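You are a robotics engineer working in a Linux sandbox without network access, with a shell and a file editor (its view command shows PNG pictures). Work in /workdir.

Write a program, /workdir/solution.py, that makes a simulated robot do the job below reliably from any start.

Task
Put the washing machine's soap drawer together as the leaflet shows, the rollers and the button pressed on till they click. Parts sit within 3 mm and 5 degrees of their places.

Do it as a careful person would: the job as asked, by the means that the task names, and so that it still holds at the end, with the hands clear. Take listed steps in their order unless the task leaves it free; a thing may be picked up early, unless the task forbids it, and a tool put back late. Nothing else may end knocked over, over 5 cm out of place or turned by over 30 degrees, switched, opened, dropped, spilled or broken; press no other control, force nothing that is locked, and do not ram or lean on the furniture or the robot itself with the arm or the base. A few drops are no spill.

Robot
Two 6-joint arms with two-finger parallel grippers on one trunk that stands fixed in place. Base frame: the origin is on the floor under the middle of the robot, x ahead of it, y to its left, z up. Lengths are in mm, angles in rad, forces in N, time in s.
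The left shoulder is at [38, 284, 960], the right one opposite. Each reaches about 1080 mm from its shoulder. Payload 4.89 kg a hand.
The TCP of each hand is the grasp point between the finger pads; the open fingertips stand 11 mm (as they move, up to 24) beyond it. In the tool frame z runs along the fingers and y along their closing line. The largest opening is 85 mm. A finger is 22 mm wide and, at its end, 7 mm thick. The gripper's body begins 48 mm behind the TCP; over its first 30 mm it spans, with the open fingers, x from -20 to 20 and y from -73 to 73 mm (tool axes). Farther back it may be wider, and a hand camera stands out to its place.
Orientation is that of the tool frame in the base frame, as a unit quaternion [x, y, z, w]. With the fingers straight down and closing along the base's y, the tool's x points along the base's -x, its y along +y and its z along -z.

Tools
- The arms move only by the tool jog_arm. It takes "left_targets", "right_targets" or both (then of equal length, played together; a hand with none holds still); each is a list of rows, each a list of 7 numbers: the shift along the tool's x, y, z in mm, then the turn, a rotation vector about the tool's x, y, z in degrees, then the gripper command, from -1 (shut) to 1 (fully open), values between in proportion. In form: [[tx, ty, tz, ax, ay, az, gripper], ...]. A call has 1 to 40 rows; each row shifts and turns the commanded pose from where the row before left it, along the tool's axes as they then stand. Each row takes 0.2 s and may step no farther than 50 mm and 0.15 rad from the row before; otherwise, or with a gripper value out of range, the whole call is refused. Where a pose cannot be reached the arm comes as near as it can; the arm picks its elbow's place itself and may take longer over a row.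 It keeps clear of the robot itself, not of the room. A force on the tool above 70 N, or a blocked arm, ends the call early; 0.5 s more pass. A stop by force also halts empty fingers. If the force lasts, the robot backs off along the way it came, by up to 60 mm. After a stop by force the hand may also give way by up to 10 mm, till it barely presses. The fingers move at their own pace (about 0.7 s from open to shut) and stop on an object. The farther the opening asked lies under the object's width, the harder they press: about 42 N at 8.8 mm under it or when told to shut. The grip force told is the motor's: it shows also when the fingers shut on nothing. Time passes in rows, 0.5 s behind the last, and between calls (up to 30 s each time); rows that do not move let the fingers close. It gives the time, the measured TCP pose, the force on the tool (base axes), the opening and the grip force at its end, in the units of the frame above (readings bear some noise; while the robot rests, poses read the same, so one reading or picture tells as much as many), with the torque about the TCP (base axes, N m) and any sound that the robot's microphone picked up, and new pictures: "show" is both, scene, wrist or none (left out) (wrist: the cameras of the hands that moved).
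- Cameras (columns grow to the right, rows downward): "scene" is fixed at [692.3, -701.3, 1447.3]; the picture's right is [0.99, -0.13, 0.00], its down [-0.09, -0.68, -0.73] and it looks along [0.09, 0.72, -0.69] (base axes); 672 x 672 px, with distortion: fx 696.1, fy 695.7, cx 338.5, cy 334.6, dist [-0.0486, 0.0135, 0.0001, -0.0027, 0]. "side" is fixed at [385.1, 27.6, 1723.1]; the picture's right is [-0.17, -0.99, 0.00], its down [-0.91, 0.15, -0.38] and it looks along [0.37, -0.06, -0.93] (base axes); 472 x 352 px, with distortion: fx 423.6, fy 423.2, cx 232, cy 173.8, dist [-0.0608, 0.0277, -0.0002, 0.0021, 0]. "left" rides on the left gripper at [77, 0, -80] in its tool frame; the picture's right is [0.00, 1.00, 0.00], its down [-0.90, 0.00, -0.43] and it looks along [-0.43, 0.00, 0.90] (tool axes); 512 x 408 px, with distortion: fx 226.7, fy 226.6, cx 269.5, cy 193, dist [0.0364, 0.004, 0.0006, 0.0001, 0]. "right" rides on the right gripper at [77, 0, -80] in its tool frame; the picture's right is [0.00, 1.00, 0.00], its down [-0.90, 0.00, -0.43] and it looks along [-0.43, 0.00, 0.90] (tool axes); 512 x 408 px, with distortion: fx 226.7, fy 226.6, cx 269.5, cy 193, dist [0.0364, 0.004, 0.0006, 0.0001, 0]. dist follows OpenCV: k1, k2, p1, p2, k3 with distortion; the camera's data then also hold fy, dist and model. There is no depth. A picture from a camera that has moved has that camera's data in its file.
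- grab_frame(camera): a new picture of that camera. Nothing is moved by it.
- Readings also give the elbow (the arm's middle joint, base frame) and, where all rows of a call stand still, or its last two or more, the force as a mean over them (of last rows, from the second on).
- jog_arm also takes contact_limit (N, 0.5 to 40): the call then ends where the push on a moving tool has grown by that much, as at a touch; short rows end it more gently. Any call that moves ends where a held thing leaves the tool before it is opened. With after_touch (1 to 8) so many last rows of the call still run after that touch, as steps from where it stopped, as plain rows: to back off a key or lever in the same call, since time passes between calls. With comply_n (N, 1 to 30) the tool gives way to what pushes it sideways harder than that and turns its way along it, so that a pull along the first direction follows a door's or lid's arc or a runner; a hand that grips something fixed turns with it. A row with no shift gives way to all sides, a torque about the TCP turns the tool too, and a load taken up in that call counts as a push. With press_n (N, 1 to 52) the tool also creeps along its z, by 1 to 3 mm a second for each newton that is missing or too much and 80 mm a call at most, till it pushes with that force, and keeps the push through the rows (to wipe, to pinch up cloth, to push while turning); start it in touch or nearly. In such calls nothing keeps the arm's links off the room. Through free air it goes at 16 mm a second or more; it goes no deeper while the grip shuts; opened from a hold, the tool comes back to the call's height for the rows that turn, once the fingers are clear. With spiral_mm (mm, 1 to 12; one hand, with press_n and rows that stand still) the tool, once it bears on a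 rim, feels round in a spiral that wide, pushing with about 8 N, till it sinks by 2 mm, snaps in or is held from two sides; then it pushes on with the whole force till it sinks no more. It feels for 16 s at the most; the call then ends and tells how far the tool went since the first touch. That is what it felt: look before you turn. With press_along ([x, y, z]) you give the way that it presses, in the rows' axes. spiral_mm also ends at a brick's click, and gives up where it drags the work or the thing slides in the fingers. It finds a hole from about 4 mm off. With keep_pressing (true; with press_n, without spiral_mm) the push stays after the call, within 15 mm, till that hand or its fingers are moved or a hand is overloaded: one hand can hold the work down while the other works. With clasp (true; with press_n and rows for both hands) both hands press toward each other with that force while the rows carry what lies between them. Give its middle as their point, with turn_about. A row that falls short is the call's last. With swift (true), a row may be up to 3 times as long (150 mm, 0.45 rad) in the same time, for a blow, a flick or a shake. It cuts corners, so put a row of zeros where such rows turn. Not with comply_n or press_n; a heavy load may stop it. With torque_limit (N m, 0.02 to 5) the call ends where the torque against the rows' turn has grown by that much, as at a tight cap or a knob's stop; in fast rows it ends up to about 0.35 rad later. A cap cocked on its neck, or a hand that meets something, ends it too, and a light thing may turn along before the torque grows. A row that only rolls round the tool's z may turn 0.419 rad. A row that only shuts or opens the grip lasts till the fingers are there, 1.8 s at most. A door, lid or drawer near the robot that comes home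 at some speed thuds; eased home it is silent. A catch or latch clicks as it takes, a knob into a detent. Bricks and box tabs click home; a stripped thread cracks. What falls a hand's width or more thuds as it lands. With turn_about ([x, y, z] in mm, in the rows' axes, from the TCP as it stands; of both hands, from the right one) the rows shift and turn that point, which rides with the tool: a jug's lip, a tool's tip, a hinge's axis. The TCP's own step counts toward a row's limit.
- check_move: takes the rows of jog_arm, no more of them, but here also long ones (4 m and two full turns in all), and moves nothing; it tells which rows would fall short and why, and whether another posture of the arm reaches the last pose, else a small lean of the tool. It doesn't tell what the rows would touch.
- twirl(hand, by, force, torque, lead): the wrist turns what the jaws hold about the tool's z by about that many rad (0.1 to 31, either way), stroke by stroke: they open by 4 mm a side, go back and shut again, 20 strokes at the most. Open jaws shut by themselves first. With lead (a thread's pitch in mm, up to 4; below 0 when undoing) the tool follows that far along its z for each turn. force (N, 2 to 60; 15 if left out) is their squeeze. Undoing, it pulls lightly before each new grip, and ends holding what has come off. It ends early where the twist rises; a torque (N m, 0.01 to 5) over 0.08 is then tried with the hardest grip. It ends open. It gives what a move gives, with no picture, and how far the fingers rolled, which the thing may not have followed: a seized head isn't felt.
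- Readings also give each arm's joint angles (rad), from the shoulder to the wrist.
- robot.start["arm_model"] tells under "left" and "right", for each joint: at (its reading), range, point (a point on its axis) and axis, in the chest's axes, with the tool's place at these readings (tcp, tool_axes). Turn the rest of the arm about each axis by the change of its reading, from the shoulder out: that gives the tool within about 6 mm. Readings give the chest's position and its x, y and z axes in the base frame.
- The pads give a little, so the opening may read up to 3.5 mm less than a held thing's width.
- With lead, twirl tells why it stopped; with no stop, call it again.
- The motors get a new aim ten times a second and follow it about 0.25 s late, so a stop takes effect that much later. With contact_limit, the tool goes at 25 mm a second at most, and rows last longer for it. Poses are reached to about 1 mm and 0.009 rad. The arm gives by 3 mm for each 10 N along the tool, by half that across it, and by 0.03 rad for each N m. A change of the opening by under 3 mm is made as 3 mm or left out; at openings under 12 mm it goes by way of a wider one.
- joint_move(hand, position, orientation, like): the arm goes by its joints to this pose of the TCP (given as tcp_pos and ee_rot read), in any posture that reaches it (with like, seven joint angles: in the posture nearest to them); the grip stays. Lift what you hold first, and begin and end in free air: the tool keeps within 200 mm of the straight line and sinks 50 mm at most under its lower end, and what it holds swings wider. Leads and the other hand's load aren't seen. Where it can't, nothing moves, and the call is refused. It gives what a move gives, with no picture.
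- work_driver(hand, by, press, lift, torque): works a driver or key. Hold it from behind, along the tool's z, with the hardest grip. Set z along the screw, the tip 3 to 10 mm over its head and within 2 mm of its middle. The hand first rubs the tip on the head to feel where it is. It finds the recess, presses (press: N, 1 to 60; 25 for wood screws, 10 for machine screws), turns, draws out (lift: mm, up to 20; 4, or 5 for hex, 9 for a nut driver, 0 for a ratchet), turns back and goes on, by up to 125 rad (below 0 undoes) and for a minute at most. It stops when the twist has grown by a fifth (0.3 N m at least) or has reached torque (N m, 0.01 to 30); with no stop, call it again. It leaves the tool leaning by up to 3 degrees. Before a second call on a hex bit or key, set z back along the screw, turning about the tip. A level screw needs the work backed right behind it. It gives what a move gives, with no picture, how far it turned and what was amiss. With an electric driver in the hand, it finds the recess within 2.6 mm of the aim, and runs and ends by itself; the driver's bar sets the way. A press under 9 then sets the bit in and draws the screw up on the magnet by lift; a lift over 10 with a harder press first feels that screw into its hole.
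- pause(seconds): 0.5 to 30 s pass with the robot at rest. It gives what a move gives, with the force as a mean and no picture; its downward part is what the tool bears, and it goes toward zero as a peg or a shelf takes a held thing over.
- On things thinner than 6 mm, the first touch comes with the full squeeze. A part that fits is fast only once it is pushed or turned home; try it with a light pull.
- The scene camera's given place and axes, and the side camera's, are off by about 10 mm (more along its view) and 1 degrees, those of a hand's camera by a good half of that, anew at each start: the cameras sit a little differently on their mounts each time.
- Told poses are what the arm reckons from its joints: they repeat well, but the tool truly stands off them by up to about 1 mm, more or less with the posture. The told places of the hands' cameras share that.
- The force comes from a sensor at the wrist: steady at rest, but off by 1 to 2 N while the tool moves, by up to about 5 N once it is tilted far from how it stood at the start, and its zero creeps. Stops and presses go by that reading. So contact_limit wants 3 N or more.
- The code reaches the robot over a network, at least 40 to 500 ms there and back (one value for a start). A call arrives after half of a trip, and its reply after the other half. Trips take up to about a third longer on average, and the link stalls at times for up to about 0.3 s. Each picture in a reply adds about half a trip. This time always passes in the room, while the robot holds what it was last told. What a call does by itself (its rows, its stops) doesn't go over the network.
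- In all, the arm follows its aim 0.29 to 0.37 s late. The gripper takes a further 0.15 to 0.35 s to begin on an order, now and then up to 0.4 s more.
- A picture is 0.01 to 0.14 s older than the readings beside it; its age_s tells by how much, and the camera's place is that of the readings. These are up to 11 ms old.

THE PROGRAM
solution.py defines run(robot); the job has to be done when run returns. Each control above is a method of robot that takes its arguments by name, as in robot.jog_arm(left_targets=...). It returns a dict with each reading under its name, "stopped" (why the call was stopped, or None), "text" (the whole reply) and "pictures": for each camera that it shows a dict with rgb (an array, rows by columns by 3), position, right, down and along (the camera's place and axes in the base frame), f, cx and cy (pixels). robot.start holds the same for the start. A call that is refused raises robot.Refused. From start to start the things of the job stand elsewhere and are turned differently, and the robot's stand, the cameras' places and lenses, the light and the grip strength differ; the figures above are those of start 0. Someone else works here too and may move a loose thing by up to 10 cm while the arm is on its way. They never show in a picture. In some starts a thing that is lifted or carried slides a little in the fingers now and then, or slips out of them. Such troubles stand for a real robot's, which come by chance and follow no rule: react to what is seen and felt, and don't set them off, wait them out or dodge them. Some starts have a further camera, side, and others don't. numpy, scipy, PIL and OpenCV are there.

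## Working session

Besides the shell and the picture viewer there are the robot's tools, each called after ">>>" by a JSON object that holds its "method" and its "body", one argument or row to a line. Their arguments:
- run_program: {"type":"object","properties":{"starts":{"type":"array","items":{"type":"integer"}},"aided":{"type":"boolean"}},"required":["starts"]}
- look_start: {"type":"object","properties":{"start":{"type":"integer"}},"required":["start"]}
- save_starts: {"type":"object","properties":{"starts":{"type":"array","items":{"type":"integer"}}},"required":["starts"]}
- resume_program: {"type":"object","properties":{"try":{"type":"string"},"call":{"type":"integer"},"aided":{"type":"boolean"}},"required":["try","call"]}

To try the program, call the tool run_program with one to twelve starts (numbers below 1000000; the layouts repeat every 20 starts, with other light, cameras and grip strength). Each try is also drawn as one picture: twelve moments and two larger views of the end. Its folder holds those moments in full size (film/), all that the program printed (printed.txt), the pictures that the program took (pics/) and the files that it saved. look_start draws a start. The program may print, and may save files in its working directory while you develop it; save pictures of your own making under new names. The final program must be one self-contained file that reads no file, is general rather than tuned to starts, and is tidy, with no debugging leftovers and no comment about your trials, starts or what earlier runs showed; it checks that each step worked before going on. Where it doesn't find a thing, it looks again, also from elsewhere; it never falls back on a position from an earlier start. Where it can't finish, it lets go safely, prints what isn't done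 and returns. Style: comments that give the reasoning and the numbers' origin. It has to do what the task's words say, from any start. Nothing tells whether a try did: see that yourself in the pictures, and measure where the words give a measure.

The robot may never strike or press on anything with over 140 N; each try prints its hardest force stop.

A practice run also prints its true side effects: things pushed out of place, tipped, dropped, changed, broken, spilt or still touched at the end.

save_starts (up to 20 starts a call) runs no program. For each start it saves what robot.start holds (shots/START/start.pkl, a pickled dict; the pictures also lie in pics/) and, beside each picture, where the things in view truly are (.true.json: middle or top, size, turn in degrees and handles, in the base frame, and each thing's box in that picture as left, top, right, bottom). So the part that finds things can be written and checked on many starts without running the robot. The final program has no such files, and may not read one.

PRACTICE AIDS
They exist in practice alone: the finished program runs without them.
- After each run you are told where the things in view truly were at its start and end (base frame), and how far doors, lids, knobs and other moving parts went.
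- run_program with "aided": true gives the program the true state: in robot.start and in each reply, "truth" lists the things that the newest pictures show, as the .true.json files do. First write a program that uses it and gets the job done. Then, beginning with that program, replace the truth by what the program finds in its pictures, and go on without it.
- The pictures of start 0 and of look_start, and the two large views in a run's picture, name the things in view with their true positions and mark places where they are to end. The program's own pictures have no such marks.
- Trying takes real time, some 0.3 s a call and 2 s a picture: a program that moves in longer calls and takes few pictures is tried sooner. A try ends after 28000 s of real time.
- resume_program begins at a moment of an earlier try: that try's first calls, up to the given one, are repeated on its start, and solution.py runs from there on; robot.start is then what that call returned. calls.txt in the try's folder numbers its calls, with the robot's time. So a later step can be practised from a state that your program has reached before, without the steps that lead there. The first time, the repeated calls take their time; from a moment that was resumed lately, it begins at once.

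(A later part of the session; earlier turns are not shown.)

```bash
cd /workdir && cat src/c_vision.py src/d_search.py
```

```text
# ---------------------------------------------------------------------------
# Seeing
# ---------------------------------------------------------------------------

def tip_of(width):
    """How far the fingertips stand beyond the TCP: they swing on 57 mm links, 11 (open) to 24."""
    return 24 - 57 + math.sqrt(57 ** 2 - (width / 2 - 6.3) ** 2)


def hand_solids(width):
    """The gripper at this opening, in the tool frame: tapered pads, knuckles and body."""
    inner, tip = width / 2, tip_of(width)
    pad = np.vstack([box((-11, 11), (inner, inner + 7), (tip,)), box((-11, 11), (inner, inner + 15), (tip - 38,))])
    knuckle = np.vstack([box((-14, 14), (inner, inner + 22), (tip - 38,)),
                         box((-20, 20), (0.3 * inner + 4, 0.6 * inner + 48), (-62,))])
    return mirrored(pad, knuckle) + [box((-20, 20), (-0.3 * inner - 61, 0.3 * inner + 61), (-140, -55))]


HAND_SHAPES = {}


def hand_shape(width):
    width = round(width)
    if width not in HAND_SHAPES:
        HAND_SHAPES[width] = Shape(hand_solids(width), spacing=3.0)
    return HAND_SHAPES[width]


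class View:
    """A picture from a hand's camera. The hand's mount corrects the camera's told place."""

    def __init__(self, picture, hand, tool, width):
        self.rgb = picture["rgb"].astype(np.float32)
        self.focal = np.array([picture["f"], picture.get("fy", picture["f"])])
        self.centre = np.array([picture["cx"], picture["cy"]])
        self.dist = picture.get("dist", np.zeros(5))
        self.told = shift(*picture["position"])
        axes = np.c_[picture["right"], picture["down"], picture["along"]]
        self.told[:3, :3] = Rotation.from_matrix(axes).as_matrix()
        self.hand, self.tool, self.width = hand, tool, width
        self.in_the_way = [(hand_shape(width), tool, 1.5)]  # (shape, pose, margin): the gripper and its load

    @property
    def camera(self):
        return self.told @ self.hand.mount

    def project(self, points):
        local = apply(inv(self.camera), points)
        x, y = np.moveaxis(local[..., :2] / np.maximum(local[..., 2:], 1.0), -1, 0)
        k1, k2, p1, p2 = self.dist[:4]
        r2 = np.minimum(x * x + y * y, 9.0)
        scale = 1 + k1 * r2 + k2 * r2 * r2
        return np.stack([x * scale + 2 * p1 * x * y + p2 * (r2 + 2 * x * x),
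                         y * scale + 2 * p2 * x * y + p1 * (r2 + 2 * y * y)], -1) * self.focal + self.centre

    def sample(self, pixels, image=None):
        pixels = np.clip(pixels, -9, 9999).astype(np.float32)
        return cv2.remap(self.rgb if image is None else image, pixels[..., 0], pixels[..., 1],
                         cv2.INTER_LINEAR, borderMode=cv2.BORDER_REPLICATE)

    def shows(self, points, others=()):
        """Which points lie in the picture, behind neither the gripper nor one of the (shape, pose)."""
        pixels = self.project(points)
        seen = ((pixels > 4) & (pixels < np.array(self.rgb.shape[1::-1]) - 5)).all(1)
        eye = self.camera[:3, 3]
        for shape, pose, grow in self.in_the_way + [(*other, -0.15) for other in others]:
            into = inv(pose)
            seen[seen] = ~shape.hides(apply(into, eye), apply(into, points[seen]), grow)
        return seen


def measure_edges(shape, pose, view, reach, others=()):
    """Looks across each visible edge point, reach pixels either way, for the step in colour.

    Returns the points, the directions across them in the picture, how far off each step lies
    and its height.
    """
    eye = apply(inv(pose), view.camera[:3, 3])
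    chosen = shape.edges_seen(eye)
    chosen = chosen[view.shows(apply(pose, shape.points[chosen]), others)]
    if not len(chosen):
        return np.zeros((0, 3)), np.zeros((0, 2)), np.zeros(0), np.zeros(0)
    local, tangents = shape.points[chosen], shape.tangents[chosen]
    points = apply(pose, local)
    pixels = view.project(points)
    lengthwise = unit(view.project(apply(pose, local + 0.1 * tangents)) - pixels)
    across = lengthwise[:, ::-1] * [1, -1]

    # The light comes from above, so an upward face is brighter than the wall or gap beside it.
    # That tells apart the two sides of a thin wall, which lie only a few pixels from each other.
    first, second, up = shape.first[chosen], shape.second[chosen], pose[2, :3]
    swap = (second @ up > first @ up)[:, None]
    upper, lower = np.where(swap, second, first), np.where(swap, first, second)
    inward = upper * (upper * lower).sum(1, keepdims=True) - lower
    bright_side = np.sign(((view.project(apply(pose, local + 0.1 * inward)) - pixels) * across).sum(1))
    over_wall = (unit(eye - local) * lower).sum(1) > 0.1
    over_self = shape.hides(eye, local + 60 * unit(local - eye) - 0.6 * unit(inward))
    bright_side *= (upper @ up > 0.9) & ~shape.is_mark[chosen] & ~shape.is_smooth[chosen] & (over_wall | over_self)

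    offsets = np.arange(-reach - 1.5, reach + 1.6, 0.5)
    line = pixels[:, None] + offsets[:, None] * across[:, None]
    profile = sum(view.sample(line + k * lengthwise[:, None]) for k in (-1, 0, 1)) / 3
    slope = (profile[:, 4:] - profile[:, :-4] + 2 * (profile[:, 3:-1] - profile[:, 1:-3])) / 4
    offsets = offsets[2:-2]
    height = np.linalg.norm(slope, axis=2)
    height[slope.sum(2) * bright_side[:, None] < 0] = 0
    before, middle, after = height[:, :-2], height[:, 1:-1], height[:, 2:]
    merit = np.where((middle >= before) & (middle > after), np.sqrt(middle), 0) / (1 + (offsets[1:-1] / reach) ** 2)
    rows, best = np.arange(len(merit)), merit.argmax(1)
    before, middle, after = before[rows, best], middle[rows, best], after[rows, best]
    fraction = 0.5 * (after - before) / np.maximum(2 * middle - before - after, 1e-6)
    return points, across, offsets[1:-1][best] + 0.5 * np.clip(fraction, -1, 1), middle * (merit[rows, best] > 0)


class Fit:
    """A pose fitted to edges.

    sigma gives how far the pose may stray from the guess: in mm along, then in degrees about,
    the given axes. quality is the share of the visible edge points that were found in place.
    """

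    def __init__(self, shape, guess, views, sigma, reaches=(5, 3, 2), others=(), axes=np.eye(3), prior=None):
        spin = np.kron(np.eye(2), axes)
        stiffness = spin @ np.diag(1 / np.square(sigma)) @ spin.T
        prior = guess if prior is None else prior
        self.pose, self.quality, self.count = guess, 0.0, 0
        self.information = np.zeros((6, 6))
        for reach in np.repeat(reaches, 2):
            pivot = apply(self.pose, shape.middle)
            slopes, misses, heights = [], [], []
            for view in views:
                points, across, miss, height = measure_edges(shape, self.pose, view, reach, others)
                moves = np.stack([view.project(points + 0.1 * axis) - view.project(points) for axis in np.eye(3)], 1)
                per_mm = (moves * across[:, None]).sum(2) / 0.1
                slopes.append(np.c_[per_mm, np.radians(np.cross(points - pivot, per_mm))])
                misses.append(miss)
                heights.append(height)
            slopes, misses, heights = np.vstack(slopes), np.concatenate(misses), np.concatenate(heights)
            if len(misses) < 10:
                self.quality, self.count = 0.0, 0
                return
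            strayed = step_between(prior, self.pose, shape.middle)
            step = np.zeros(6)
            for _ in range(4):
                # Neighbouring points err alike, so each counts as if it were a pixel off.
                left = misses - slopes @ step
                weights = np.clip((heights - 2) / 12, 0, 1) / (1 + (left / (0.25 * reach)) ** 2)
                self.information = slopes.T @ (slopes * weights[:, None])
                step = np.linalg.solve(self.information + stiffness, slopes.T @ (weights * misses) - stiffness @ strayed)
            self.pose = nudged(self.pose, step, pivot)
            self.count = len(misses)
            self.quality = float(np.mean((np.abs(misses - slopes @ step) < 0.9) & (heights > 5)))


def ramp(values, low, high):
    return np.clip((values - low) / (high - low), 0, 1)


def colour_share(rgb, colour):
    """From 0 to 1, how well pixels suit a colour. The bands are wide, as light and cameras vary."""
    hsv = cv2.cvtColor(rgb.reshape(-1, 1, 3) / np.float32(255), cv2.COLOR_RGB2HSV).reshape(rgb.shape)
    hue, saturation, value = np.moveaxis(hsv, -1, 0)

    def near(middle, width):
        return ramp(np.abs((hue - middle + 180) % 360 - 180), width + 10, width)

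    if colour == "blue":
        return near(212, 18) * ramp(saturation, 0.18, 0.32)
    if colour == "pink":
        return near(332, 22) * ramp(saturation, 0.06, 0.16)
    if colour == "orange":
        return near(30, 18) * ramp(saturation, 0.35, 0.6) * ramp(value, 0.2, 0.4)
    if colour == "green":
        return near(135, 30) * ramp(saturation, 0.1, 0.22)
    if colour == "black":
        return ramp(value, 0.62, 0.42) * ramp(saturation * value, 0.14, 0.08)
    if colour == "grey":
        return ramp(saturation, 0.32, 0.2) * ramp(value, 0.1, 0.2) * ramp(value, 0.95, 0.8)
    return ramp(saturation * value, 0.22, 0.13) * ramp(saturation, 0.4, 0.28) * ramp(value, 0.25, 0.45)


DIRECTIONS = 8


def evidence(views, colour, xs, ys, z):
    """The views laid onto the plane at height z: a map for each edge direction, and one of colour.

    Only what really lies at that height falls on the same spot from every viewpoint.
    """
    grid = np.stack(np.broadcast_arrays(xs[None, :], ys[:, None], z), -1)
    total = np.zeros((DIRECTIONS + 1, *grid.shape[:2]), np.float32)
    seen_by = np.full(grid.shape[:2], 0.2, np.float32)
    for view in views:
        coarse = grid[::3, ::3]
        seen = view.shows(coarse.reshape(-1, 3)).reshape(coarse.shape[:2]).astype(np.float32)
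        if not seen.any():
            continue
        seen = cv2.resize(seen, grid.shape[1::-1])
        flat = view.sample(view.project(grid), cv2.GaussianBlur(view.rgb, (0, 0), 0.6))
        dx, dy = cv2.Sobel(flat, -1, 1, 0) / 4, cv2.Sobel(flat, -1, 0, 1) / 4
        xx, yy, xy = (dx * dx).sum(2), (dy * dy).sum(2), (dx * dy).sum(2)
        strength = ramp(np.sqrt(xx + yy), 8, 45) / (xx + yy + 1e-6)
        for k in range(DIRECTIONS):
            double = 2 * np.pi * k / DIRECTIONS
            agreement = np.maximum((yy - xx) * math.cos(double) - 2 * xy * math.sin(double), 0)
            total[k] += seen * cv2.GaussianBlur(strength * agreement ** 2 / (xx + yy + 1e-6), (3, 3), 0.6)
        total[-1] += seen * colour_share(flat, colour)
        seen_by += seen
    return total / seen_by


def candidates(shape, colour, rest, yaws, views, area, count, taken=()):
    """The best matches of the shape's outline from above, lying as in rest, within (x0, x1, y0, y1).

    The ground that the (shape, pose) in taken stand on is left out.
    """
    cell = 1.5 if shape.radius < 60 else 2.5
    into = inv(rest)
    eye = apply(into, apply(rest, shape.middle) + 600 * UP)
    chosen = shape.edges_seen(eye)
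    chosen = chosen[np.abs(shape.tangents[chosen] @ rest[2, :3]) < 0.3]
    chosen = chosen[::max(1, len(chosen) // 90)]
    edges, tangents = apply(rest, shape.points[chosen]), shape.tangents[chosen] @ rest[:3, :3].T
    skin = apply(rest, shape.skin_seen(eye))
    skin = skin[::max(1, len(skin) // 20)]
    # The colour should stop at the outline, so it counts against a match a little way outside.
    corners, outward = apply(rest, shape.corners), ring(1, 0, count=16)
    outside = corners[(corners @ outward.T).argmax(0)] + 9 * outward
    outside[:, 2] = corners[:, 2].max()
    points = np.vstack([edges, skin, outside])
    weights = np.concatenate([np.full(len(group), share / len(group))
                              for group, share in ((edges, 0.65), (skin, 0.35), (outside, -0.35))])

    margin = int(np.hypot(*points[:, :2].T).max() / cell) + 2
    xs = np.arange(area[0] - margin * cell, area[1] + (margin + 1) * cell, cell)
    ys = np.arange(area[2] - margin * cell, area[3] + (margin + 1) * cell, cell)
    top = points[:, 2].max()
    levels, level = np.unique(top - 4 * np.round((top - points[:, 2]) / 4), return_inverse=True)
    maps = [evidence(views, colour, xs, ys, z) for z in levels]
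    rows, columns = len(ys) - 2 * margin, len(xs) - 2 * margin
    best, best_yaw = np.zeros((rows, columns), np.float32), np.zeros((rows, columns))
    for yaw in yaws:
        cells = np.round(apply(turn(z=yaw), points)[:, :2] / cell).astype(int) + margin
        angles = np.arctan2(tangents[:, 1], tangents[:, 0]) + math.radians(yaw)
        channels = np.r_[np.round(angles / np.pi * DIRECTIONS).astype(int) % DIRECTIONS, np.full(len(points) - len(edges), -1)]
        score = np.zeros_like(best)
        for (column, row), k, channel, weight in zip(cells, level, channels, weights):
            score += np.float32(weight) * maps[k][channel, row:row + rows, column:column + columns]
        best_yaw[score > best] = yaw
        best = np.maximum(best, score)
    for other, pose in taken:
        outline = (apply(pose, other.corners)[:, :2] - [xs[margin], ys[margin]]) / cell
        outline = cv2.convexHull(outline.round().astype(np.int32))
        cv2.polylines(cv2.fillConvexPoly(best, outline, 0), [outline], True, 0, int(14 / cell))
    found = []
    for _ in range(count):
        row, column = np.unravel_index(best.argmax(), best.shape)
        if best[row, column] < 0.15:
            break
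        found.append(shift(xs[column + margin], ys[row + margin]) @ turn(z=best_yaw[row, column]) @ rest)
        cv2.circle(best, (int(column), int(row)), int(12 / cell), 0, -1)
    return found


def find_trays(views, area, table):
    """(shape, pose) of the big green rectangles."""
    xs, ys = np.arange(area[0] - 60, area[1] + 60, 2.0), np.arange(area[2] - 60, area[3] + 60, 2.0)
    green = (evidence(views, "green", xs, ys, table + 10)[-1] > 0.25).astype(np.uint8)
    green = cv2.morphologyEx(cv2.medianBlur(green, 3), cv2.MORPH_CLOSE, np.ones((5, 5)))
    trays = []
    for outline in cv2.findContours(green, cv2.RETR_EXTERNAL, cv2.CHAIN_APPROX_NONE)[0]:
        middle, size, angle = cv2.minAreaRect((outline[:, 0] * 2 + [xs[0], ys[0]]).astype(np.float32))
        if min(size) > 150:
            trays.append((tray(size[0] / 2 + 1, size[1] / 2 + 1), shift(*middle, table) @ turn(z=angle)))
    return trays


def colour_match(shape, colour, pose, views, others=()):
    """How well the shape's visible faces have the colour."""
    shares = []
    for view in views:
        points = apply(pose, shape.skin_seen(apply(inv(pose), view.camera[:3, 3])))
        points = points[view.shows(points, others)]
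        if len(points):
            shares.append(colour_share(view.sample(view.project(points)[None]), colour)[0])
    return float(np.concatenate(shares).mean()) if shares else 0.0


def surround_match(shape, colour, pose, views):
    """How much of the ground just outside the shape's outline has the colour too."""
    shares = [np.zeros(1)]
    for view in views:
        outline = cv2.convexHull(view.project(apply(pose, shape.corners)).round().astype(np.int32))
        band = cv2.polylines(np.zeros(view.rgb.shape[:2], np.uint8), [outline], True, 1, 13)
        cv2.polylines(cv2.fillConvexPoly(band, outline, 0), [outline], True, 0, 5)
        if band.any():
            shares.append(colour_share(view.rgb[band > 0], colour))
    return float(np.concatenate(shares).mean())


def solve_mount(hand, sightings):
    """Sets the hand's camera mount from (view, shell pose in that camera's frame) pairs.

    The shell stands still and level, so the right mount is the one under which all sightings
    agree. Returns the shell's pose and by how much (mm) each sighting is left in disagreement.
    """
    view, local = sightings[-1]
    rough = view.camera @ local

    def unpack(x):
        return shift(*x[:3]) @ turn(*x[3:6]), shift(*x[6:9]) @ turn(z=x[9])

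    def disagreements(x):
        mount, shell = unpack(x)
        return np.array([step_between(shell, view.told @ mount @ local, SHELL.middle) for view, local in sightings])

    def residuals(x):
        # A sighting is good to about 0.3 mm and 0.1 degrees; a mount is off by some mm and under a degree.
        return np.r_[(disagreements(x) / [0.3, 0.3, 0.3, 0.1, 0.1, 0.05]).ravel(), x[:6] / [6, 6, 10, 0.7, 0.7, 0.7]]

    start = np.r_[hand.mount[:3, 3], rotvec(hand.mount), rough[:3, 3], yaw_of(rough)]
    solution = least_squares(residuals, start, loss="soft_l1").x
    hand.mount, shell = unpack(solution)
    return shell, np.linalg.norm(disagreements(solution)[:, :3], axis=1)
```

```bash
cd /workdir && cat src/e_hand.py src/f_bench.py
```

```text
# ---------------------------------------------------------------------------
# Moving
# ---------------------------------------------------------------------------

DOWN = turn(y=180)      # fingers straight down, closing along y, the camera on the robot's side
OPEN = 85.0
CAMERA = np.array([77.0, 0.0, -80.0])  # in the tool frame
LONGEST_STRETCH = 0.98  # share of the straight arm's length; it leaves the elbow bent by 0.4 rad
WIDEST_ROLL = 165.0     # the last joint's range is 175 degrees either way


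class Trouble(Exception):
    """A step did not work out."""


def lean_of(tool):
    """The rotation vector that leans fingers from straight down to where they point."""
    axis = np.cross(-UP, tool[:3, 2])
    return unit(axis) * math.degrees(math.atan2(np.linalg.norm(axis), -tool[2, 2]))


def heading_of(tool):
    return yaw_of(turn(*-lean_of(tool)) @ tool @ DOWN)


def posed(position, yaw=0.0, lean=(0.0, 0.0, 0.0)):
    return shift(*position) @ turn(*lean) @ turn(z=yaw) @ DOWN


class Hand:
    """One arm with its gripper and camera."""

    def __init__(self, robot, name):
        self.robot, self.name = robot, name
        self.side = 1 if name == "left" else -1
        model = robot.start["arm_model"][name]
        points, level_axis = np.array(model["point"]), np.array(model["axis"][1])
        self.base = points[0] + robot.start["chest position"]
        self.offset = abs((points[5] - points[0]) @ level_axis)
        self.upper, self.fore = (np.linalg.norm(np.cross(points[b] - points[a], level_axis)) for a, b in ((1, 3), (3, 4)))
        self.wrist_link = np.linalg.norm(np.cross(points[6] - points[5], model["axis"][6]))
        self.length = abs((model["tcp"] - points[5]) @ model["axis"][6])
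        self.mount = np.eye(4)
        self.table = TABLE
        self.clicks = 0         # how many were heard while this hand moved
        self.read(robot.start)
        self.aim = self.tool  # the commanded pose, from which each call's rows count
        self.opening = min(self.width, OPEN)

    def read(self, reply):
        self.tool = shift(*reply[self.name + "_tcp_pos"])
        self.tool[:3, :3] = Rotation.from_quat(reply[self.name + "_ee_rot"]).as_matrix()
        self.width = reply[self.name + "_grip_width"]
        self.force = np.array(reply[self.name + "_force"])
        self.reply = reply
        return reply

    def posture(self, tool):
        """For this tool pose: how stretched the arm is, the last joint's roll, and the arm's joints."""
        wrist = apply(tool, [0, 0, -self.length])
        x, y = (wrist - self.base)[:2]
        heading = math.atan2(y, x) + self.side * math.asin(min(1.0, self.offset / math.hypot(x, y)))
        ahead = np.array([math.cos(heading), math.sin(heading), 0.0])
        sideways = np.cross(UP, ahead)
        link = unit(np.cross(tool[:3, 2], sideways))
        inner_wrist = wrist - self.wrist_link * link
        forearm_end = inner_wrist + self.side * self.offset * sideways
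        span = np.linalg.norm(forearm_end - self.base)
        line = (forearm_end - self.base) / span
        part = (span ** 2 + self.upper ** 2 - self.fore ** 2) / (2 * span)
        elbow = self.base + part * line + math.sqrt(max(self.upper ** 2 - part ** 2, 0)) * np.cross(line, sideways)
        roll = math.degrees(math.atan2(-tool[:3, 1] @ link, -tool[:3, 0] @ link))
        return span / (self.upper + self.fore), roll, [elbow, forearm_end, inner_wrist, wrist, apply(tool, [0, 0, -70])]

    def reaches(self, tool):
        stretch, roll, _ = self.posture(tool)
        return stretch <= LONGEST_STRETCH and abs(roll) <= WIDEST_ROLL

    def within_reach(self, tool):
        """The pose, drawn level toward the shoulder as far as need be."""
        inward = unit((self.base - tool[:3, 3]) * [1, 1, 0])
        while self.posture(tool)[0] > LONGEST_STRETCH and np.linalg.norm((tool[:3, 3] - self.base)[:2]) > 400:
            tool = shift(*4 * inward) @ tool
        return tool

    def coordinates(self, tool):
        """Position, yaw (counted the way that the last joint has to turn) and the lean in the yawed axes.

        Between two poses with the same lean in these terms, what the hand holds stays upright.
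        """
        yaw = heading_of(tool)
        yaw += 360 * round((self.posture(tool)[1] - 20 * self.side - yaw) / 360)
        return np.r_[tool[:3, 3], yaw, lean_of(turn(z=-yaw) @ tool)]

    def rows(self, poses, speed=220.0):
        """jog_arm rows through these poses at speed mm/s. A row lasts 0.2 s."""
        rows, last = [], self.aim
        for goal in poses:
            start = self.coordinates(last)
            way = self.coordinates(goal) - start
            count = math.ceil(max(np.linalg.norm(way[:3]) / (0.2 * speed),
                                  (abs(way[3]) + np.linalg.norm(way[4:])) / 8.0, 1))
            for k in range(1, count + 1):
                at = start + way * k / count
                pose = shift(*at[:3]) @ turn(z=at[3]) @ turn(*at[4:]) @ DOWN
                rows.append(self.row(inv(last) @ pose))
                last = pose
        return rows

    def row(self, step=np.eye(4)):
        return [*step[:3, 3].tolist(), *rotvec(step).tolist(), 2 * self.opening / OPEN - 1]

    def jog(self, rows, **options):
        """Plays the rows, 40 to a call. Returns whether a touch that was felt for ended them."""
        for first in range(0, len(rows), 40):
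            batch, last_call = rows[first:first + 40], first + 40 >= len(rows)
            settings = {key: value for key, value in options.items() if last_call or key != "show"}
            reply = self.read(self.robot.jog_arm(**{self.name + "_targets": batch}, **settings))
            if reply["stopped"] and "contact_limit" not in options: note("stopped", reply["stopped"], self.tool, self.width, [l for l in reply["text"].split("\n") if "heard" in l])
            self.clicks += "snap" in reply["text"] or "click" in reply["text"]
            for row in batch:
                self.aim = self.aim @ shift(*row[:3]) @ turn(*row[3:6])
            # Under load the arm gives by about half a millimetre for each newton.
            astray = np.linalg.norm(self.tool[:3, 3] - self.aim[:3, 3]) > 8 + np.linalg.norm(self.force)
            if reply["stopped"] or astray:
                self.aim = self.tool
                if not (reply["stopped"] and "contact_limit" in options):
                    raise Trouble("the %s hand did not get there: %s" % (self.name, reply["stopped"] or "it fell short"))
                return True
        return False

    def move(self, *poses, speed=220.0, rest=0, **options):
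        return self.jog(self.rows(poses, speed) + [self.row()] * rest, **options)

    def grip(self, opening):
        self.opening = float(np.clip(opening, 0, OPEN))
        self.jog([self.row()] * 2)

    def rise(self, height, speed=80.0):
        self.move(self.within_reach(shift(z=height) @ self.aim), speed=speed)

    def push(self, idle, limit, done):
        """Pushes straight down, about 5 N more at each step, till done() or till the force passes the limit.

        idle is the force reading in free air. The hand gives way to whatever pushes it sideways.
        """
        for _ in range(60):
            force = self.force - idle
            note("   push", self.tool, force, self.clicks, self.width)
            if done() or force[2] > limit:
                return
            self.move(shift(*0.1 * force[:2], -2.5) @ self.aim, speed=15, rest=1)

    def relax(self):
        """Takes the load off the arm without moving the tool."""
        self.move(self.tool, speed=30)

    def look(self, *poses, **options):
        """Goes through the poses, comes to rest and takes a picture."""
        self.move(*poses, rest=1, show="wrist", **options)
        pictures = self.reply.get("pictures") or {}
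        if self.name not in pictures:
            pictures = self.robot.grab_frame(camera=self.name)["pictures"]
        # The joints' play scatters the tool round the commanded pose, so a running mean tells where that is.
        self.aim = nudged(self.aim, 0.35 * step_between(self.aim, self.tool, np.zeros(3)), self.aim[:3, 3])
        return View(pictures[self.name], self, self.tool, self.width)

    def viewing(self, point, tool, height, slant=10.0):
        """A pose turned like tool, with the TCP at that height, whose camera sees the point.

        slant is the line of sight's angle from the fingers; from about 28 degrees on they hide things.
        """
        sight = tool[:3, :3] @ [-math.sin(math.radians(slant)), 0, math.cos(math.radians(slant))]
        offset = tool[:3, :3] @ CAMERA
        pose = tool.copy()
        pose[:3, 3] = point + sight * (height + offset[2] - point[2]) / sight[2] - offset
        return self.within_reach(pose)

    def route(self, goal, height):
        """The way to the goal: straight up to the height, across, and straight down."""
        up, over = (shift(z=max(height - pose[2, 3], 0)) @ pose for pose in (self.aim, goal))
        way = [self.within_reach(up)] * bool(up[2, 3] > self.aim[2, 3] + 3)
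        return way + [self.within_reach(over)] * bool(over[2, 3] > goal[2, 3] + 3) + [goal]


# ---------------------------------------------------------------------------
# Where things are
# ---------------------------------------------------------------------------

BENCH = (540.0, 1020.0, -520.0, 640.0)  # the part of the bench that the arms can work on: x0, x1, y0, y1
CLEAR = 88.0  # height of the way across it: the tallest thing, the panel on its tray, is 72 high


def around(pose, reach):
    x, y = pose[:2, 3]
    return x - reach, x + reach, y - reach, y + reach


def labels_match(pose, views):
    """How well the pockets' floors show their colours, which tells the shell's front from its rear."""
    shares = []
    for view in views:
        for colour, x in POCKETS.items():
            points = apply(pose, box(x + np.linspace(-18, 18, 5), np.linspace(-13, 13, 4), (FLOOR + 1,)))
            points = points[view.shows(points, [(SHELL, pose)])]
            if len(points):
                shares.append(colour_share(view.sample(view.project(points)[None]), colour)[0])
    return float(np.concatenate(shares).mean()) if shares else 0.0


class Bench:
    """The two hands and what they know about the things before them."""

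    def __init__(self, robot):
        self.hands = [Hand(robot, "left"), Hand(robot, "right")]
        self.shell = Shell("shell", "white")
        self.trays = []
        self.parts = leaflet_order(self.shell)
        self.sweeps = 0

    def solids(self, *but):
        """(shape, pose) of all that has been found."""
        return [(thing.shape, thing.pose) for thing in [self.shell] + self.parts
                if thing.pose is not None and thing not in but]

    def set_pose(self, thing, pose):
        """Notes a thing's pose; what is fitted in it goes along."""
        for part in self.parts:
            if part.fitted and part.host is thing:
                self.set_pose(part, pose @ inv(thing.pose) @ part.pose)
        thing.pose = pose

    def park(self, hand):
        """Out of the other arm's way, and off the bench."""
        rest = posed((520, 470 * hand.side, 1000))
        if np.abs(hand.aim - rest).max() > 5:
            hand.move(*hand.route(rest, 900))

    def use(self, hand):
        for other in self.hands:
            if other is not hand:
                self.park(other)

    def travel(self, hand, goal, hang=35.0):
        """The way to the goal, with what hangs so far below the TCP passing over everything."""
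        return hand.route(goal, hand.table + CLEAR + hang)

    def sweep(self, hand):
        """Pictures of the hand's half of the bench from five places, other ones each time."""
        self.use(hand)
        hand.opening = OPEN
        ys = (450, 400, 270, 140, 80) if hand.side > 0 else (-380, -340, -230, -110, -50)
        inward = (0, 70, -50)[self.sweeps // 2 % 3] * hand.side
        self.sweeps += 1
        return [hand.look(*hand.route(hand.within_reach(posed((x, y - inward, 980))), 900))
                for x, y in zip((640, 860, 760, 640, 850), ys)]

    def look_round(self, hand, point, height=210.0):
        """Three poses from which the hand sees the point from different sides."""
        return [hand.viewing(point, posed(point, yaw * hand.side, (0, -10, 0)), hand.table + height, 4)
                for yaw in (-55, 0, 55)]

    def fit_shell(self, guess, views, sigma, reaches=(5, 3, 2)):
        contents = [(part.shape, guess @ inv(self.shell.pose) @ part.pose) for part in self.parts if part.fitted]
        return Fit(SHELL, guess, views, sigma, reaches, contents)

    def sight_shell(self, view):
        """The shell's fit in one picture, wherever it stands and even if the camera's mount is unknown, or None."""
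        sigma = (15, 15, 15, 1.5, 1.5, 5)
        fits = [self.fit_shell(guess @ turn(z=flip), [view], sigma)
                for guess in candidates(SHELL, "white", shift(z=TABLE), range(0, 360, 3), [view], BENCH, 2)
                for flip in (0, 180)]
        if not fits:
            return None
        # The long walls match almost as well when shifted along themselves.
        best = max(fits, key=lambda fit: fit.quality + 0.3 * labels_match(fit.pose, [view]))
        best = max((self.fit_shell(best.pose @ shift(x=x), [view], sigma) for x in (-12, 0, 12)),
                   key=lambda fit: fit.quality)
        return best if best.quality > 0.55 and best.count > 200 and labels_match(best.pose, [view]) > 0.4 else None

    def calibrate(self, hand, views):
        """Finds the shell in the pictures, then sees it from all round to learn the camera's mount.

        Returns whether the sightings agree; they don't if the shell was moved meanwhile.
        """
        sighted = [(fit.quality * fit.count, fit.pose, view) for view in views for fit in [self.sight_shell(view)] if fit]
        sightings, misses = [], np.zeros(0)
        if sighted:
            _, self.shell.pose, view = max(sighted, key=lambda entry: entry[0])
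            sightings.append((view, inv(view.camera) @ self.shell.pose))
        if self.shell.pose is None:
            return False
        # Rolling the hand shows the mount's errors across the fingers, leaning it those along them.
        for yaw, lean in ((0, (0, -22, 0)), (0, (20, 0, 0)), (0, (-20, 0, 0)), (0, (0, 14, 0)),
                          (65, (0, -10, 0)), (120, (0, -10, 0)), (-65, (0, -10, 0)), (-120, (0, -10, 0))):
            middle = apply(self.shell.pose, SHELL.middle)
            view = hand.look(hand.viewing(middle, posed(middle, yaw * hand.side, lean), 910, slant=6))
            fit = self.fit_shell(self.shell.pose, [view], (10, 10, 10, 1.5, 1.5, 2), (10, 6, 3, 2))
            if fit.quality < 0.6:
                fit = self.sight_shell(view)
            if fit:
                sightings.append((view, inv(view.camera) @ fit.pose))
                self.shell.pose, misses = solve_mount(hand, sightings)
        note("calib", hand.name, misses, self.shell.pose, hand.mount)
        if np.sum(misses < 1.5) < 7 or misses.max() > 4:
            hand.mount = np.eye(4)
            return False
        hand.table = self.shell.pose[2, 3]
        return True

    def survey(self):
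        views = []
        for hand in self.hands:
            for _ in range(4):
                sweep = self.sweep(hand)
                if self.calibrate(hand, sweep):
                    break
            else:
                raise Trouble("the shell was not found")
            views += sweep
        self.find_loose(views)

    def refit_shell(self, views):
        """Refines the shell's pose, level on the bench. Returns whether it is still about where it was."""
        guess = shift(*self.shell.pose[:2, 3], views[0].hand.table) @ turn(z=yaw_of(self.shell.pose))
        fit = self.fit_shell(guess, views, (3, 3, 0.2, 0.05, 0.05, 1.5))
        if fit.quality < 0.75:
            wider = self.fit_shell(guess, views, (8, 8, 0.2, 0.05, 0.05, 4), (14, 8, 5, 3, 2))
            fit = wider if wider.quality > fit.quality + 0.05 else fit
        note("shell", fit.quality, fit.count, step_between(self.shell.pose, fit.pose, SHELL.middle))
        if fit.quality > 0.6:
            self.set_pose(self.shell, fit.pose)
        return fit.quality > 0.6

    def find_shell(self, hand):
        """Looks for a shell that has been moved."""
        for height in (220, 280):
            views = []
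            for pose in self.look_round(hand, apply(self.shell.pose, SHELL.middle), height):
                views.append(hand.look(*hand.route(pose, hand.table + 200)))
            fits = [fit for fit in map(self.sight_shell, views) if fit]
            note("find shell", [(f.quality, f.count, f.pose) for f in fits])
            if fits:
                self.set_pose(self.shell, max(fits, key=lambda fit: fit.quality).pose)
                if self.refit_shell(views):
                    return
        raise Trouble("the shell was not found")

    def fit(self, thing, guess, views, slack=4.0):
        """The thing's fit near the guess, with a merit that also counts its colour.

        It is taken to stand level, unless a tilt (it may rest on a tray's rim) fits clearly better.
        """
        middle = apply(guess, thing.shape.middle)
        others = [(shape, pose) for shape, pose in self.solids(thing)
                  if np.linalg.norm(apply(pose, shape.middle) - middle) < shape.radius + thing.shape.radius + 60]
        outline = apply(guess, thing.shape.points[::7])
        views = sorted(views, key=lambda view: np.linalg.norm(view.camera[:3, 3] - middle)
                       / (view.shows(outline, others).mean() + 0.01))[:5]
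        angle = min(8.0, math.degrees(slack / thing.shape.radius))
        fit = Fit(thing.shape, guess, views, (slack, slack, 3, 0.05, 0.05, angle), (5, 3, 2), others)
        if isinstance(thing, Part) and fit.quality > 0.2:
            tilted = Fit(thing.shape, fit.pose, views, (3, 3, 3, 8, 8, 4), (4, 3, 2), others)
            if tilted.quality > fit.quality + 0.04 and np.linalg.norm(rotvec(tilted.pose @ inv(fit.pose))[:2]) > 3:
                fit = tilted
        fit.colour = colour_match(thing.shape, thing.colour, fit.pose, views, others)
        fit.merit = (fit.quality * min(1.0, fit.colour / 0.55) * min(1.0, fit.count / 30)
                     * (1 - 0.5 * surround_match(thing.shape, thing.colour, fit.pose, views)))
        return fit

    def overlaps(self, thing, pose):
        """Whether the thing would take up the room of another."""
        inside = apply(pose, thing.shape.skin - 1.4 * thing.shape.skin_normals)
        return any(np.mean(shape.depth(apply(inv(other), inside)) > 0) > 0.04 for shape, other in self.solids(thing))

    def search(self, part, views, area):
        """All fits of the part standing upright in the area, the best first."""
        rest = shift(z=views[0].hand.table + FLOOR / 2)
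        big = part.shape.radius > 60
        yaws = np.arange(0, 360 / part.fold, 2 if big else 6) if part.fold < ROUND else [0]
        guesses = candidates(part.shape, part.colour, rest, yaws, views, area, 2 if big else 8, self.solids(part))
        if part.fold == 1:
            guesses += [guess @ turn(z=180) for guess in guesses]
        fits = [self.fit(part, guess, views) for guess in guesses]
        return sorted((fit for fit in fits if not self.overlaps(part, fit.pose)), key=lambda fit: -fit.merit)

    def find_loose(self, views):
        """Finds the trays and all parts that are still to be fitted."""
        self.trays = find_trays(views, BENCH, self.shell.pose[2, 3])
        loose = [part for part in self.parts if not part.fitted]
        for part in loose:
            part.pose = None
        # Big and brightly coloured parts first: their holes and walls could pass for the small plain ones.
        for part in sorted(loose, key=lambda part: (part.colour in ("grey", "black") or part.shape is TUBE,
                                                    -len(part.shape.skin))):
            fits = self.search(part, views, BENCH)
            note("find", part.name, [(f.merit, f.quality, f.colour, f.count, f.pose) for f in fits[:2]])
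            if fits and fits[0].merit > 0.35:
                part.pose = fits[0].pose

    def look_for(self, part, near):
        """Looks for a loose part round the place where it was last, then all over the bench."""
        part.pose = None
        if near is not None:
            hand = min(self.hands, key=lambda hand: np.linalg.norm(near[:2, 3] - hand.base[:2]))
            self.use(hand)
            hand.opening = OPEN
            views = [hand.look(*self.travel(hand, pose)) for pose in self.look_round(hand, near[:3, 3])]
            fits = self.search(part, views, around(near, 130))
            note("look for", part.name, [(f.merit, f.quality, f.colour, f.count, f.pose) for f in fits[:2]])
            if fits and fits[0].merit > 0.5:
                part.pose = fits[0].pose
                return
        self.find_loose([view for hand in self.hands for view in self.sweep(hand)])
        if part.pose is None:
            raise Trouble("it was not found")
```

```bash
cd /workdir && cat src/g_plan.py; cat dbg.py exp6.py
```

```text
# ---------------------------------------------------------------------------
# Choosing how to hold and how to press
# ---------------------------------------------------------------------------

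GAP = 6.0  # room on either side of a part while the fingers come down or leave
ARM = Shape([box((50, 100), (-26, 26), (-112, -60)), lathe((45, -110), (60, -130), (60, -220), count=12)], spacing=5.0)


def clearance(tool, width, solids, table):
    """The least room (mm) between the gripper with its camera, and the bench with the solids on it."""
    shape = hand_shape(width)
    points = apply(tool, np.vstack([shape.points, shape.skin, ARM.points, ARM.skin]))
    room = points[:, 2].min() - table
    for shape, pose in solids:
        corners = apply(pose, shape.corners)
        near = points[((points > corners.min(0) - 8) & (points < corners.max(0) + 8)).all(1)]
        if len(near):
            room = min(room, -shape.depth(apply(inv(pose), near)).max())
    return room


def facings(thing, spots):
    """(pose at the spot with the fingers down, opening) for each way round that makes a difference."""
    for point, closing, width in spots:
        for sign in (1,) if thing.fold > 1 else (1, -1):
            yield posed(point, math.degrees(math.atan2(-sign * closing[0], sign * closing[1]))), width


def grasps(thing):
    """(cost, tool pose in the thing's frame, width): deep and upright ones cost least.

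    The fingers may pitch about their closing line, which takes the wrist nearer to the shoulder.
    """
    for facing, width in facings(thing, thing.pinches):
        for pitch in range(-40, 41, 8):
            for depth in (13, 10, 7.5, 5.5, 4):
                # The lower corner of a pitched fingertip goes that deep below the pinch point.
                beyond = (depth - 11 * abs(math.sin(math.radians(pitch)))) / math.cos(math.radians(pitch))
                if beyond > -1:
                    yield (abs(pitch) / 12 + 10 / (beyond + 4),
                           facing @ turn(y=pitch) @ shift(z=beyond - tip_of(width)), width)


def touches(thing, spots):
    """(cost, tool pose in the thing's frame, opening) with the fingertips, or their lower edge, on a spot."""
    for facing, width in facings(thing, spots):
        for pitch in range(-32, 33, 8):
            yield abs(pitch) / 8, facing @ turn(y=pitch) @ shift(x=11 * np.sign(pitch), z=-tip_of(width)), width


def pose_cost(hand, tool, margin):
    """Infinite out of reach, and high with a stretched arm, a wound-up wrist or the camera far ahead."""
    stretch, roll, _ = hand.posture(shift(z=30) @ tool)
    if stretch > LONGEST_STRETCH - 0.006 * margin or abs(roll) > WIDEST_ROLL - 5 * margin:
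        return math.inf
    # The leaflet stands close behind the things and slopes away by over 0.6 mm for each mm of height.
    camera = apply(tool, CAMERA)
    ahead = camera[0] + 25 - tool[0, 3] - 0.6 * (camera[2] - 25 - hand.table)
    return 25 * max(stretch - 0.93, 0) + (roll / 120) ** 2 + max(ahead - 25, 0) / 12


def best_turn(hand, thing, pose, grasp, openings, solids, spare=0, margin=1):
    """The cheapest of the thing's like poses for this grasp: (cost, turn, how far above it to let go).

    With margin 1 there is a millimetre to spare all round, with 0 the hand may just brush past.
    """
    options = sorted((pose_cost(hand, pose @ like @ grasp, margin) + short / 4, k, short)
                     for k, like in enumerate(thing.turns) for short in {0, min(2.5, spare), spare / 2, spare})
    best = (math.inf, None, 0)
    for cost, k, short in options:
        if cost >= best[0]:
            break
        tool = shift(z=short) @ pose @ thing.turns[k] @ grasp
        room = math.inf
        for opening in openings:
            if room > 1.5 * margin - 0.5:
                room = min(room, clearance(tool, opening, solids, hand.table))
        cost += max(4 / max(room, 0.1) - 1, 0)
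        if room > 1.5 * margin - 0.5 and cost < best[0]:
            best = (cost, thing.turns[k], short)
    return best


Plan = collections.namedtuple("Plan", "cost hand turn grasp width")


def plan_move(bench, thing, goal, spare=0):
    """The cheapest way to take the thing that is in reach and clear of everything at both ends, or None."""
    solids = bench.solids(thing) + bench.trays
    best = Plan(math.inf, *[None] * 4)
    for cost, grasp, width in sorted(grasps(thing), key=lambda option: option[0]):
        for hand in bench.hands:
            if cost < best.cost:
                openings = (width + 2 * GAP, width)
                pick_cost, like, _ = best_turn(hand, thing, thing.pose, grasp, openings, solids)
                if cost + pick_cost < best.cost:
                    total = cost + pick_cost + best_turn(hand, thing, goal, grasp, openings, solids, spare)[0]
                    if total < best.cost:
                        best = Plan(total, hand, like, grasp, width)
    return best if best.hand else None


def plan_touch(bench, thing, pose, spots, hands):
    """The cheapest way to set fingertips on one of the spots of the thing in this pose, or None."""
    solids = bench.solids(thing) + bench.trays
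    best = Plan(math.inf, *[None] * 4)
    for cost, touch, width in sorted(touches(thing, spots), key=lambda option: option[0]):
        for hand in hands:
            if cost < best.cost:
                more, like, _ = best_turn(hand, thing, pose, touch, [width], solids)
                if cost + more < best.cost:
                    best = Plan(cost + more, hand, like, touch, width)
    return best if best.hand else None


def arms_apart(*hands_and_tools):
    """The least distance between the two arms' middle lines and cameras at these tool poses."""
    lines = []
    for hand, tool in hands_and_tools:
        joints = hand.posture(tool)[2] + [apply(tool, CAMERA)]
        lines.append(np.vstack([along(start, end, 20) for start, end in zip(joints, joints[1:])]))
    return np.linalg.norm(lines[0][:, None] - lines[1], axis=2).min()


def plan_press(bench, part):
    """Plans for the hand that presses on the part and, if need be, for one that holds the shell down.

    The rollers' pins stand outside the shell's foot, so a push of over 25 N on them would tip it.
    The other hand then rests on the opposite wall.
    """
    side = part.seat[1, 3] if part.host is bench.shell else 0
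    if abs(side) < 78:
        return plan_touch(bench, part, part.home, part.presses, bench.hands), None
    best, least = (None, None), math.inf
    for presser, holder in itertools.permutations(bench.hands):
        press = plan_touch(bench, part, part.home, part.presses, [presser])
        for x, closing in itertools.product((-70, 0, 70), (X, Y)) if press else ():
            hold = plan_touch(bench, bench.shell, bench.shell.pose, [((x, -np.sign(side) * 76.5, 40), closing, 0)], [holder])
            if hold:
                # The arms' links are up to 120 mm thick.
                apart = arms_apart((presser, part.home @ press.turn @ press.grasp), (holder, bench.shell.pose @ hold.grasp))
                cost = press.cost + hold.cost + max(220 - apart, 0) / 20
                if apart > 140 and cost < least:
                    best, least = (press, hold), cost
    return best

# ---- development only ----
import pickle, time
np.set_printoptions(precision=2, suppress=True, linewidth=220)
def _f(a):
    if isinstance(a, np.ndarray) and a.shape == (4, 4):
        if a[2, 2] < -0.3: return '<%.1f %.1f %.1f yaw %.1f lean %s>' % (*a[:3, 3], yaw_of(turn(*-lean_of(a)) @ a @ DOWN), lean_of(a)[:2].round(1))
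        return '<%.2f %.2f %.2f yaw %.2f rv %s>' % (*a[:3, 3], yaw_of(a), rotvec(a @ turn(0, 0, -yaw_of(a)))[:2])
    if isinstance(a, (float, np.floating)): return '%.2f' % a
    if isinstance(a, (tuple, list)): return '(' + ' '.join(_f(b) for b in a) + ')'
    return str(a)
VIEWS = []
LOG = open("log.txt", "w")
def note(*a): print('[%d]' % (len(VIEWS) - 1), *[_f(b) for b in a], file=LOG, flush=True)
_vi = View.__init__
def _init(self, picture, hand, tool, width):
    _vi(self, picture, hand, tool, width)
    self.index = len(VIEWS)
    VIEWS.append(dict(picture, hand=hand.name, tcp=tool[:3, 3].copy(), R=tool[:3, :3].copy(), w=width, mount=hand.mount.copy(),
                      truth=hand.reply.get('truth') if hasattr(hand, 'reply') else None))
View.__init__ = _init
def dump(**extra): pickle.dump(dict(views=VIEWS, **extra), open('D.pkl', 'wb'))
class Counting:
    def __init__(s, robot): s._r = robot; s.n = 0; s.start = robot.start; s.Refused = robot.Refused
    def __getattr__(s, name):
        f = getattr(s._r, name)
        def call(*a, **k):
            s.n += 1; return f(*a, **k)
        return call
STATES = {}
def checkpoint(b, tag):
    n = b.hands[0].robot.n
    STATES[n] = dict(tag=tag, hands=[{k: getattr(h, k) for k in ('mount', 'table', 'aim', 'opening')} for h in b.hands], shell=b.shell.pose,
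                     parts=[(p.pose, p.fitted) for p in b.parts], trays=b.trays)
    STATES[n]['trays'] = [(s.corners.max(0)[:2], p) for s, p in b.trays]
    note('checkpoint', n, tag); pickle.dump(STATES, open('S.pkl', 'wb'))
def restore(b, run, n):
    s = pickle.load(open('/workdir/runs/%s/S.pkl' % run, 'rb'))[n]
    for h, d in zip(b.hands, s['hands']): h.__dict__.update(d)
    b.shell.pose = s['shell']; b.trays = [(tray(*c), p) for c, p in s['trays']]
    for p, (pose, f) in zip(b.parts, s['parts']): p.pose, p.fitted = pose, f
    b.hands[0].robot.n = n
RESUME=None
def run(robot):
    b=Job(Counting(robot));s0=None;t0=time.time()
    try:
        if RESUME: restore(b,*RESUME)
        else:
            b.survey();s0=b.shell.pose
            checkpoint(b,'draw')
            try: b.draw_shell_nearer()
            except Trouble as e: note('TROUBLE draw',e);print('draw',e)
        for p in b.parts:
            if p.fitted: continue
            checkpoint(b,p.name)
            b.fit_in(p)
        checkpoint(b,'end')
    except Trouble as e: print('TROUBLE',e)
    finally:
        dump(mounts={h.name:h.mount for h in b.hands},shell=b.shell.pose,shell0=s0)
    b.free_hands()
    for h in b.hands: b.park(h)
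    print('real',round(time.time()-t0),'cpu',round(time.process_time()),'views',len(VIEWS))
```

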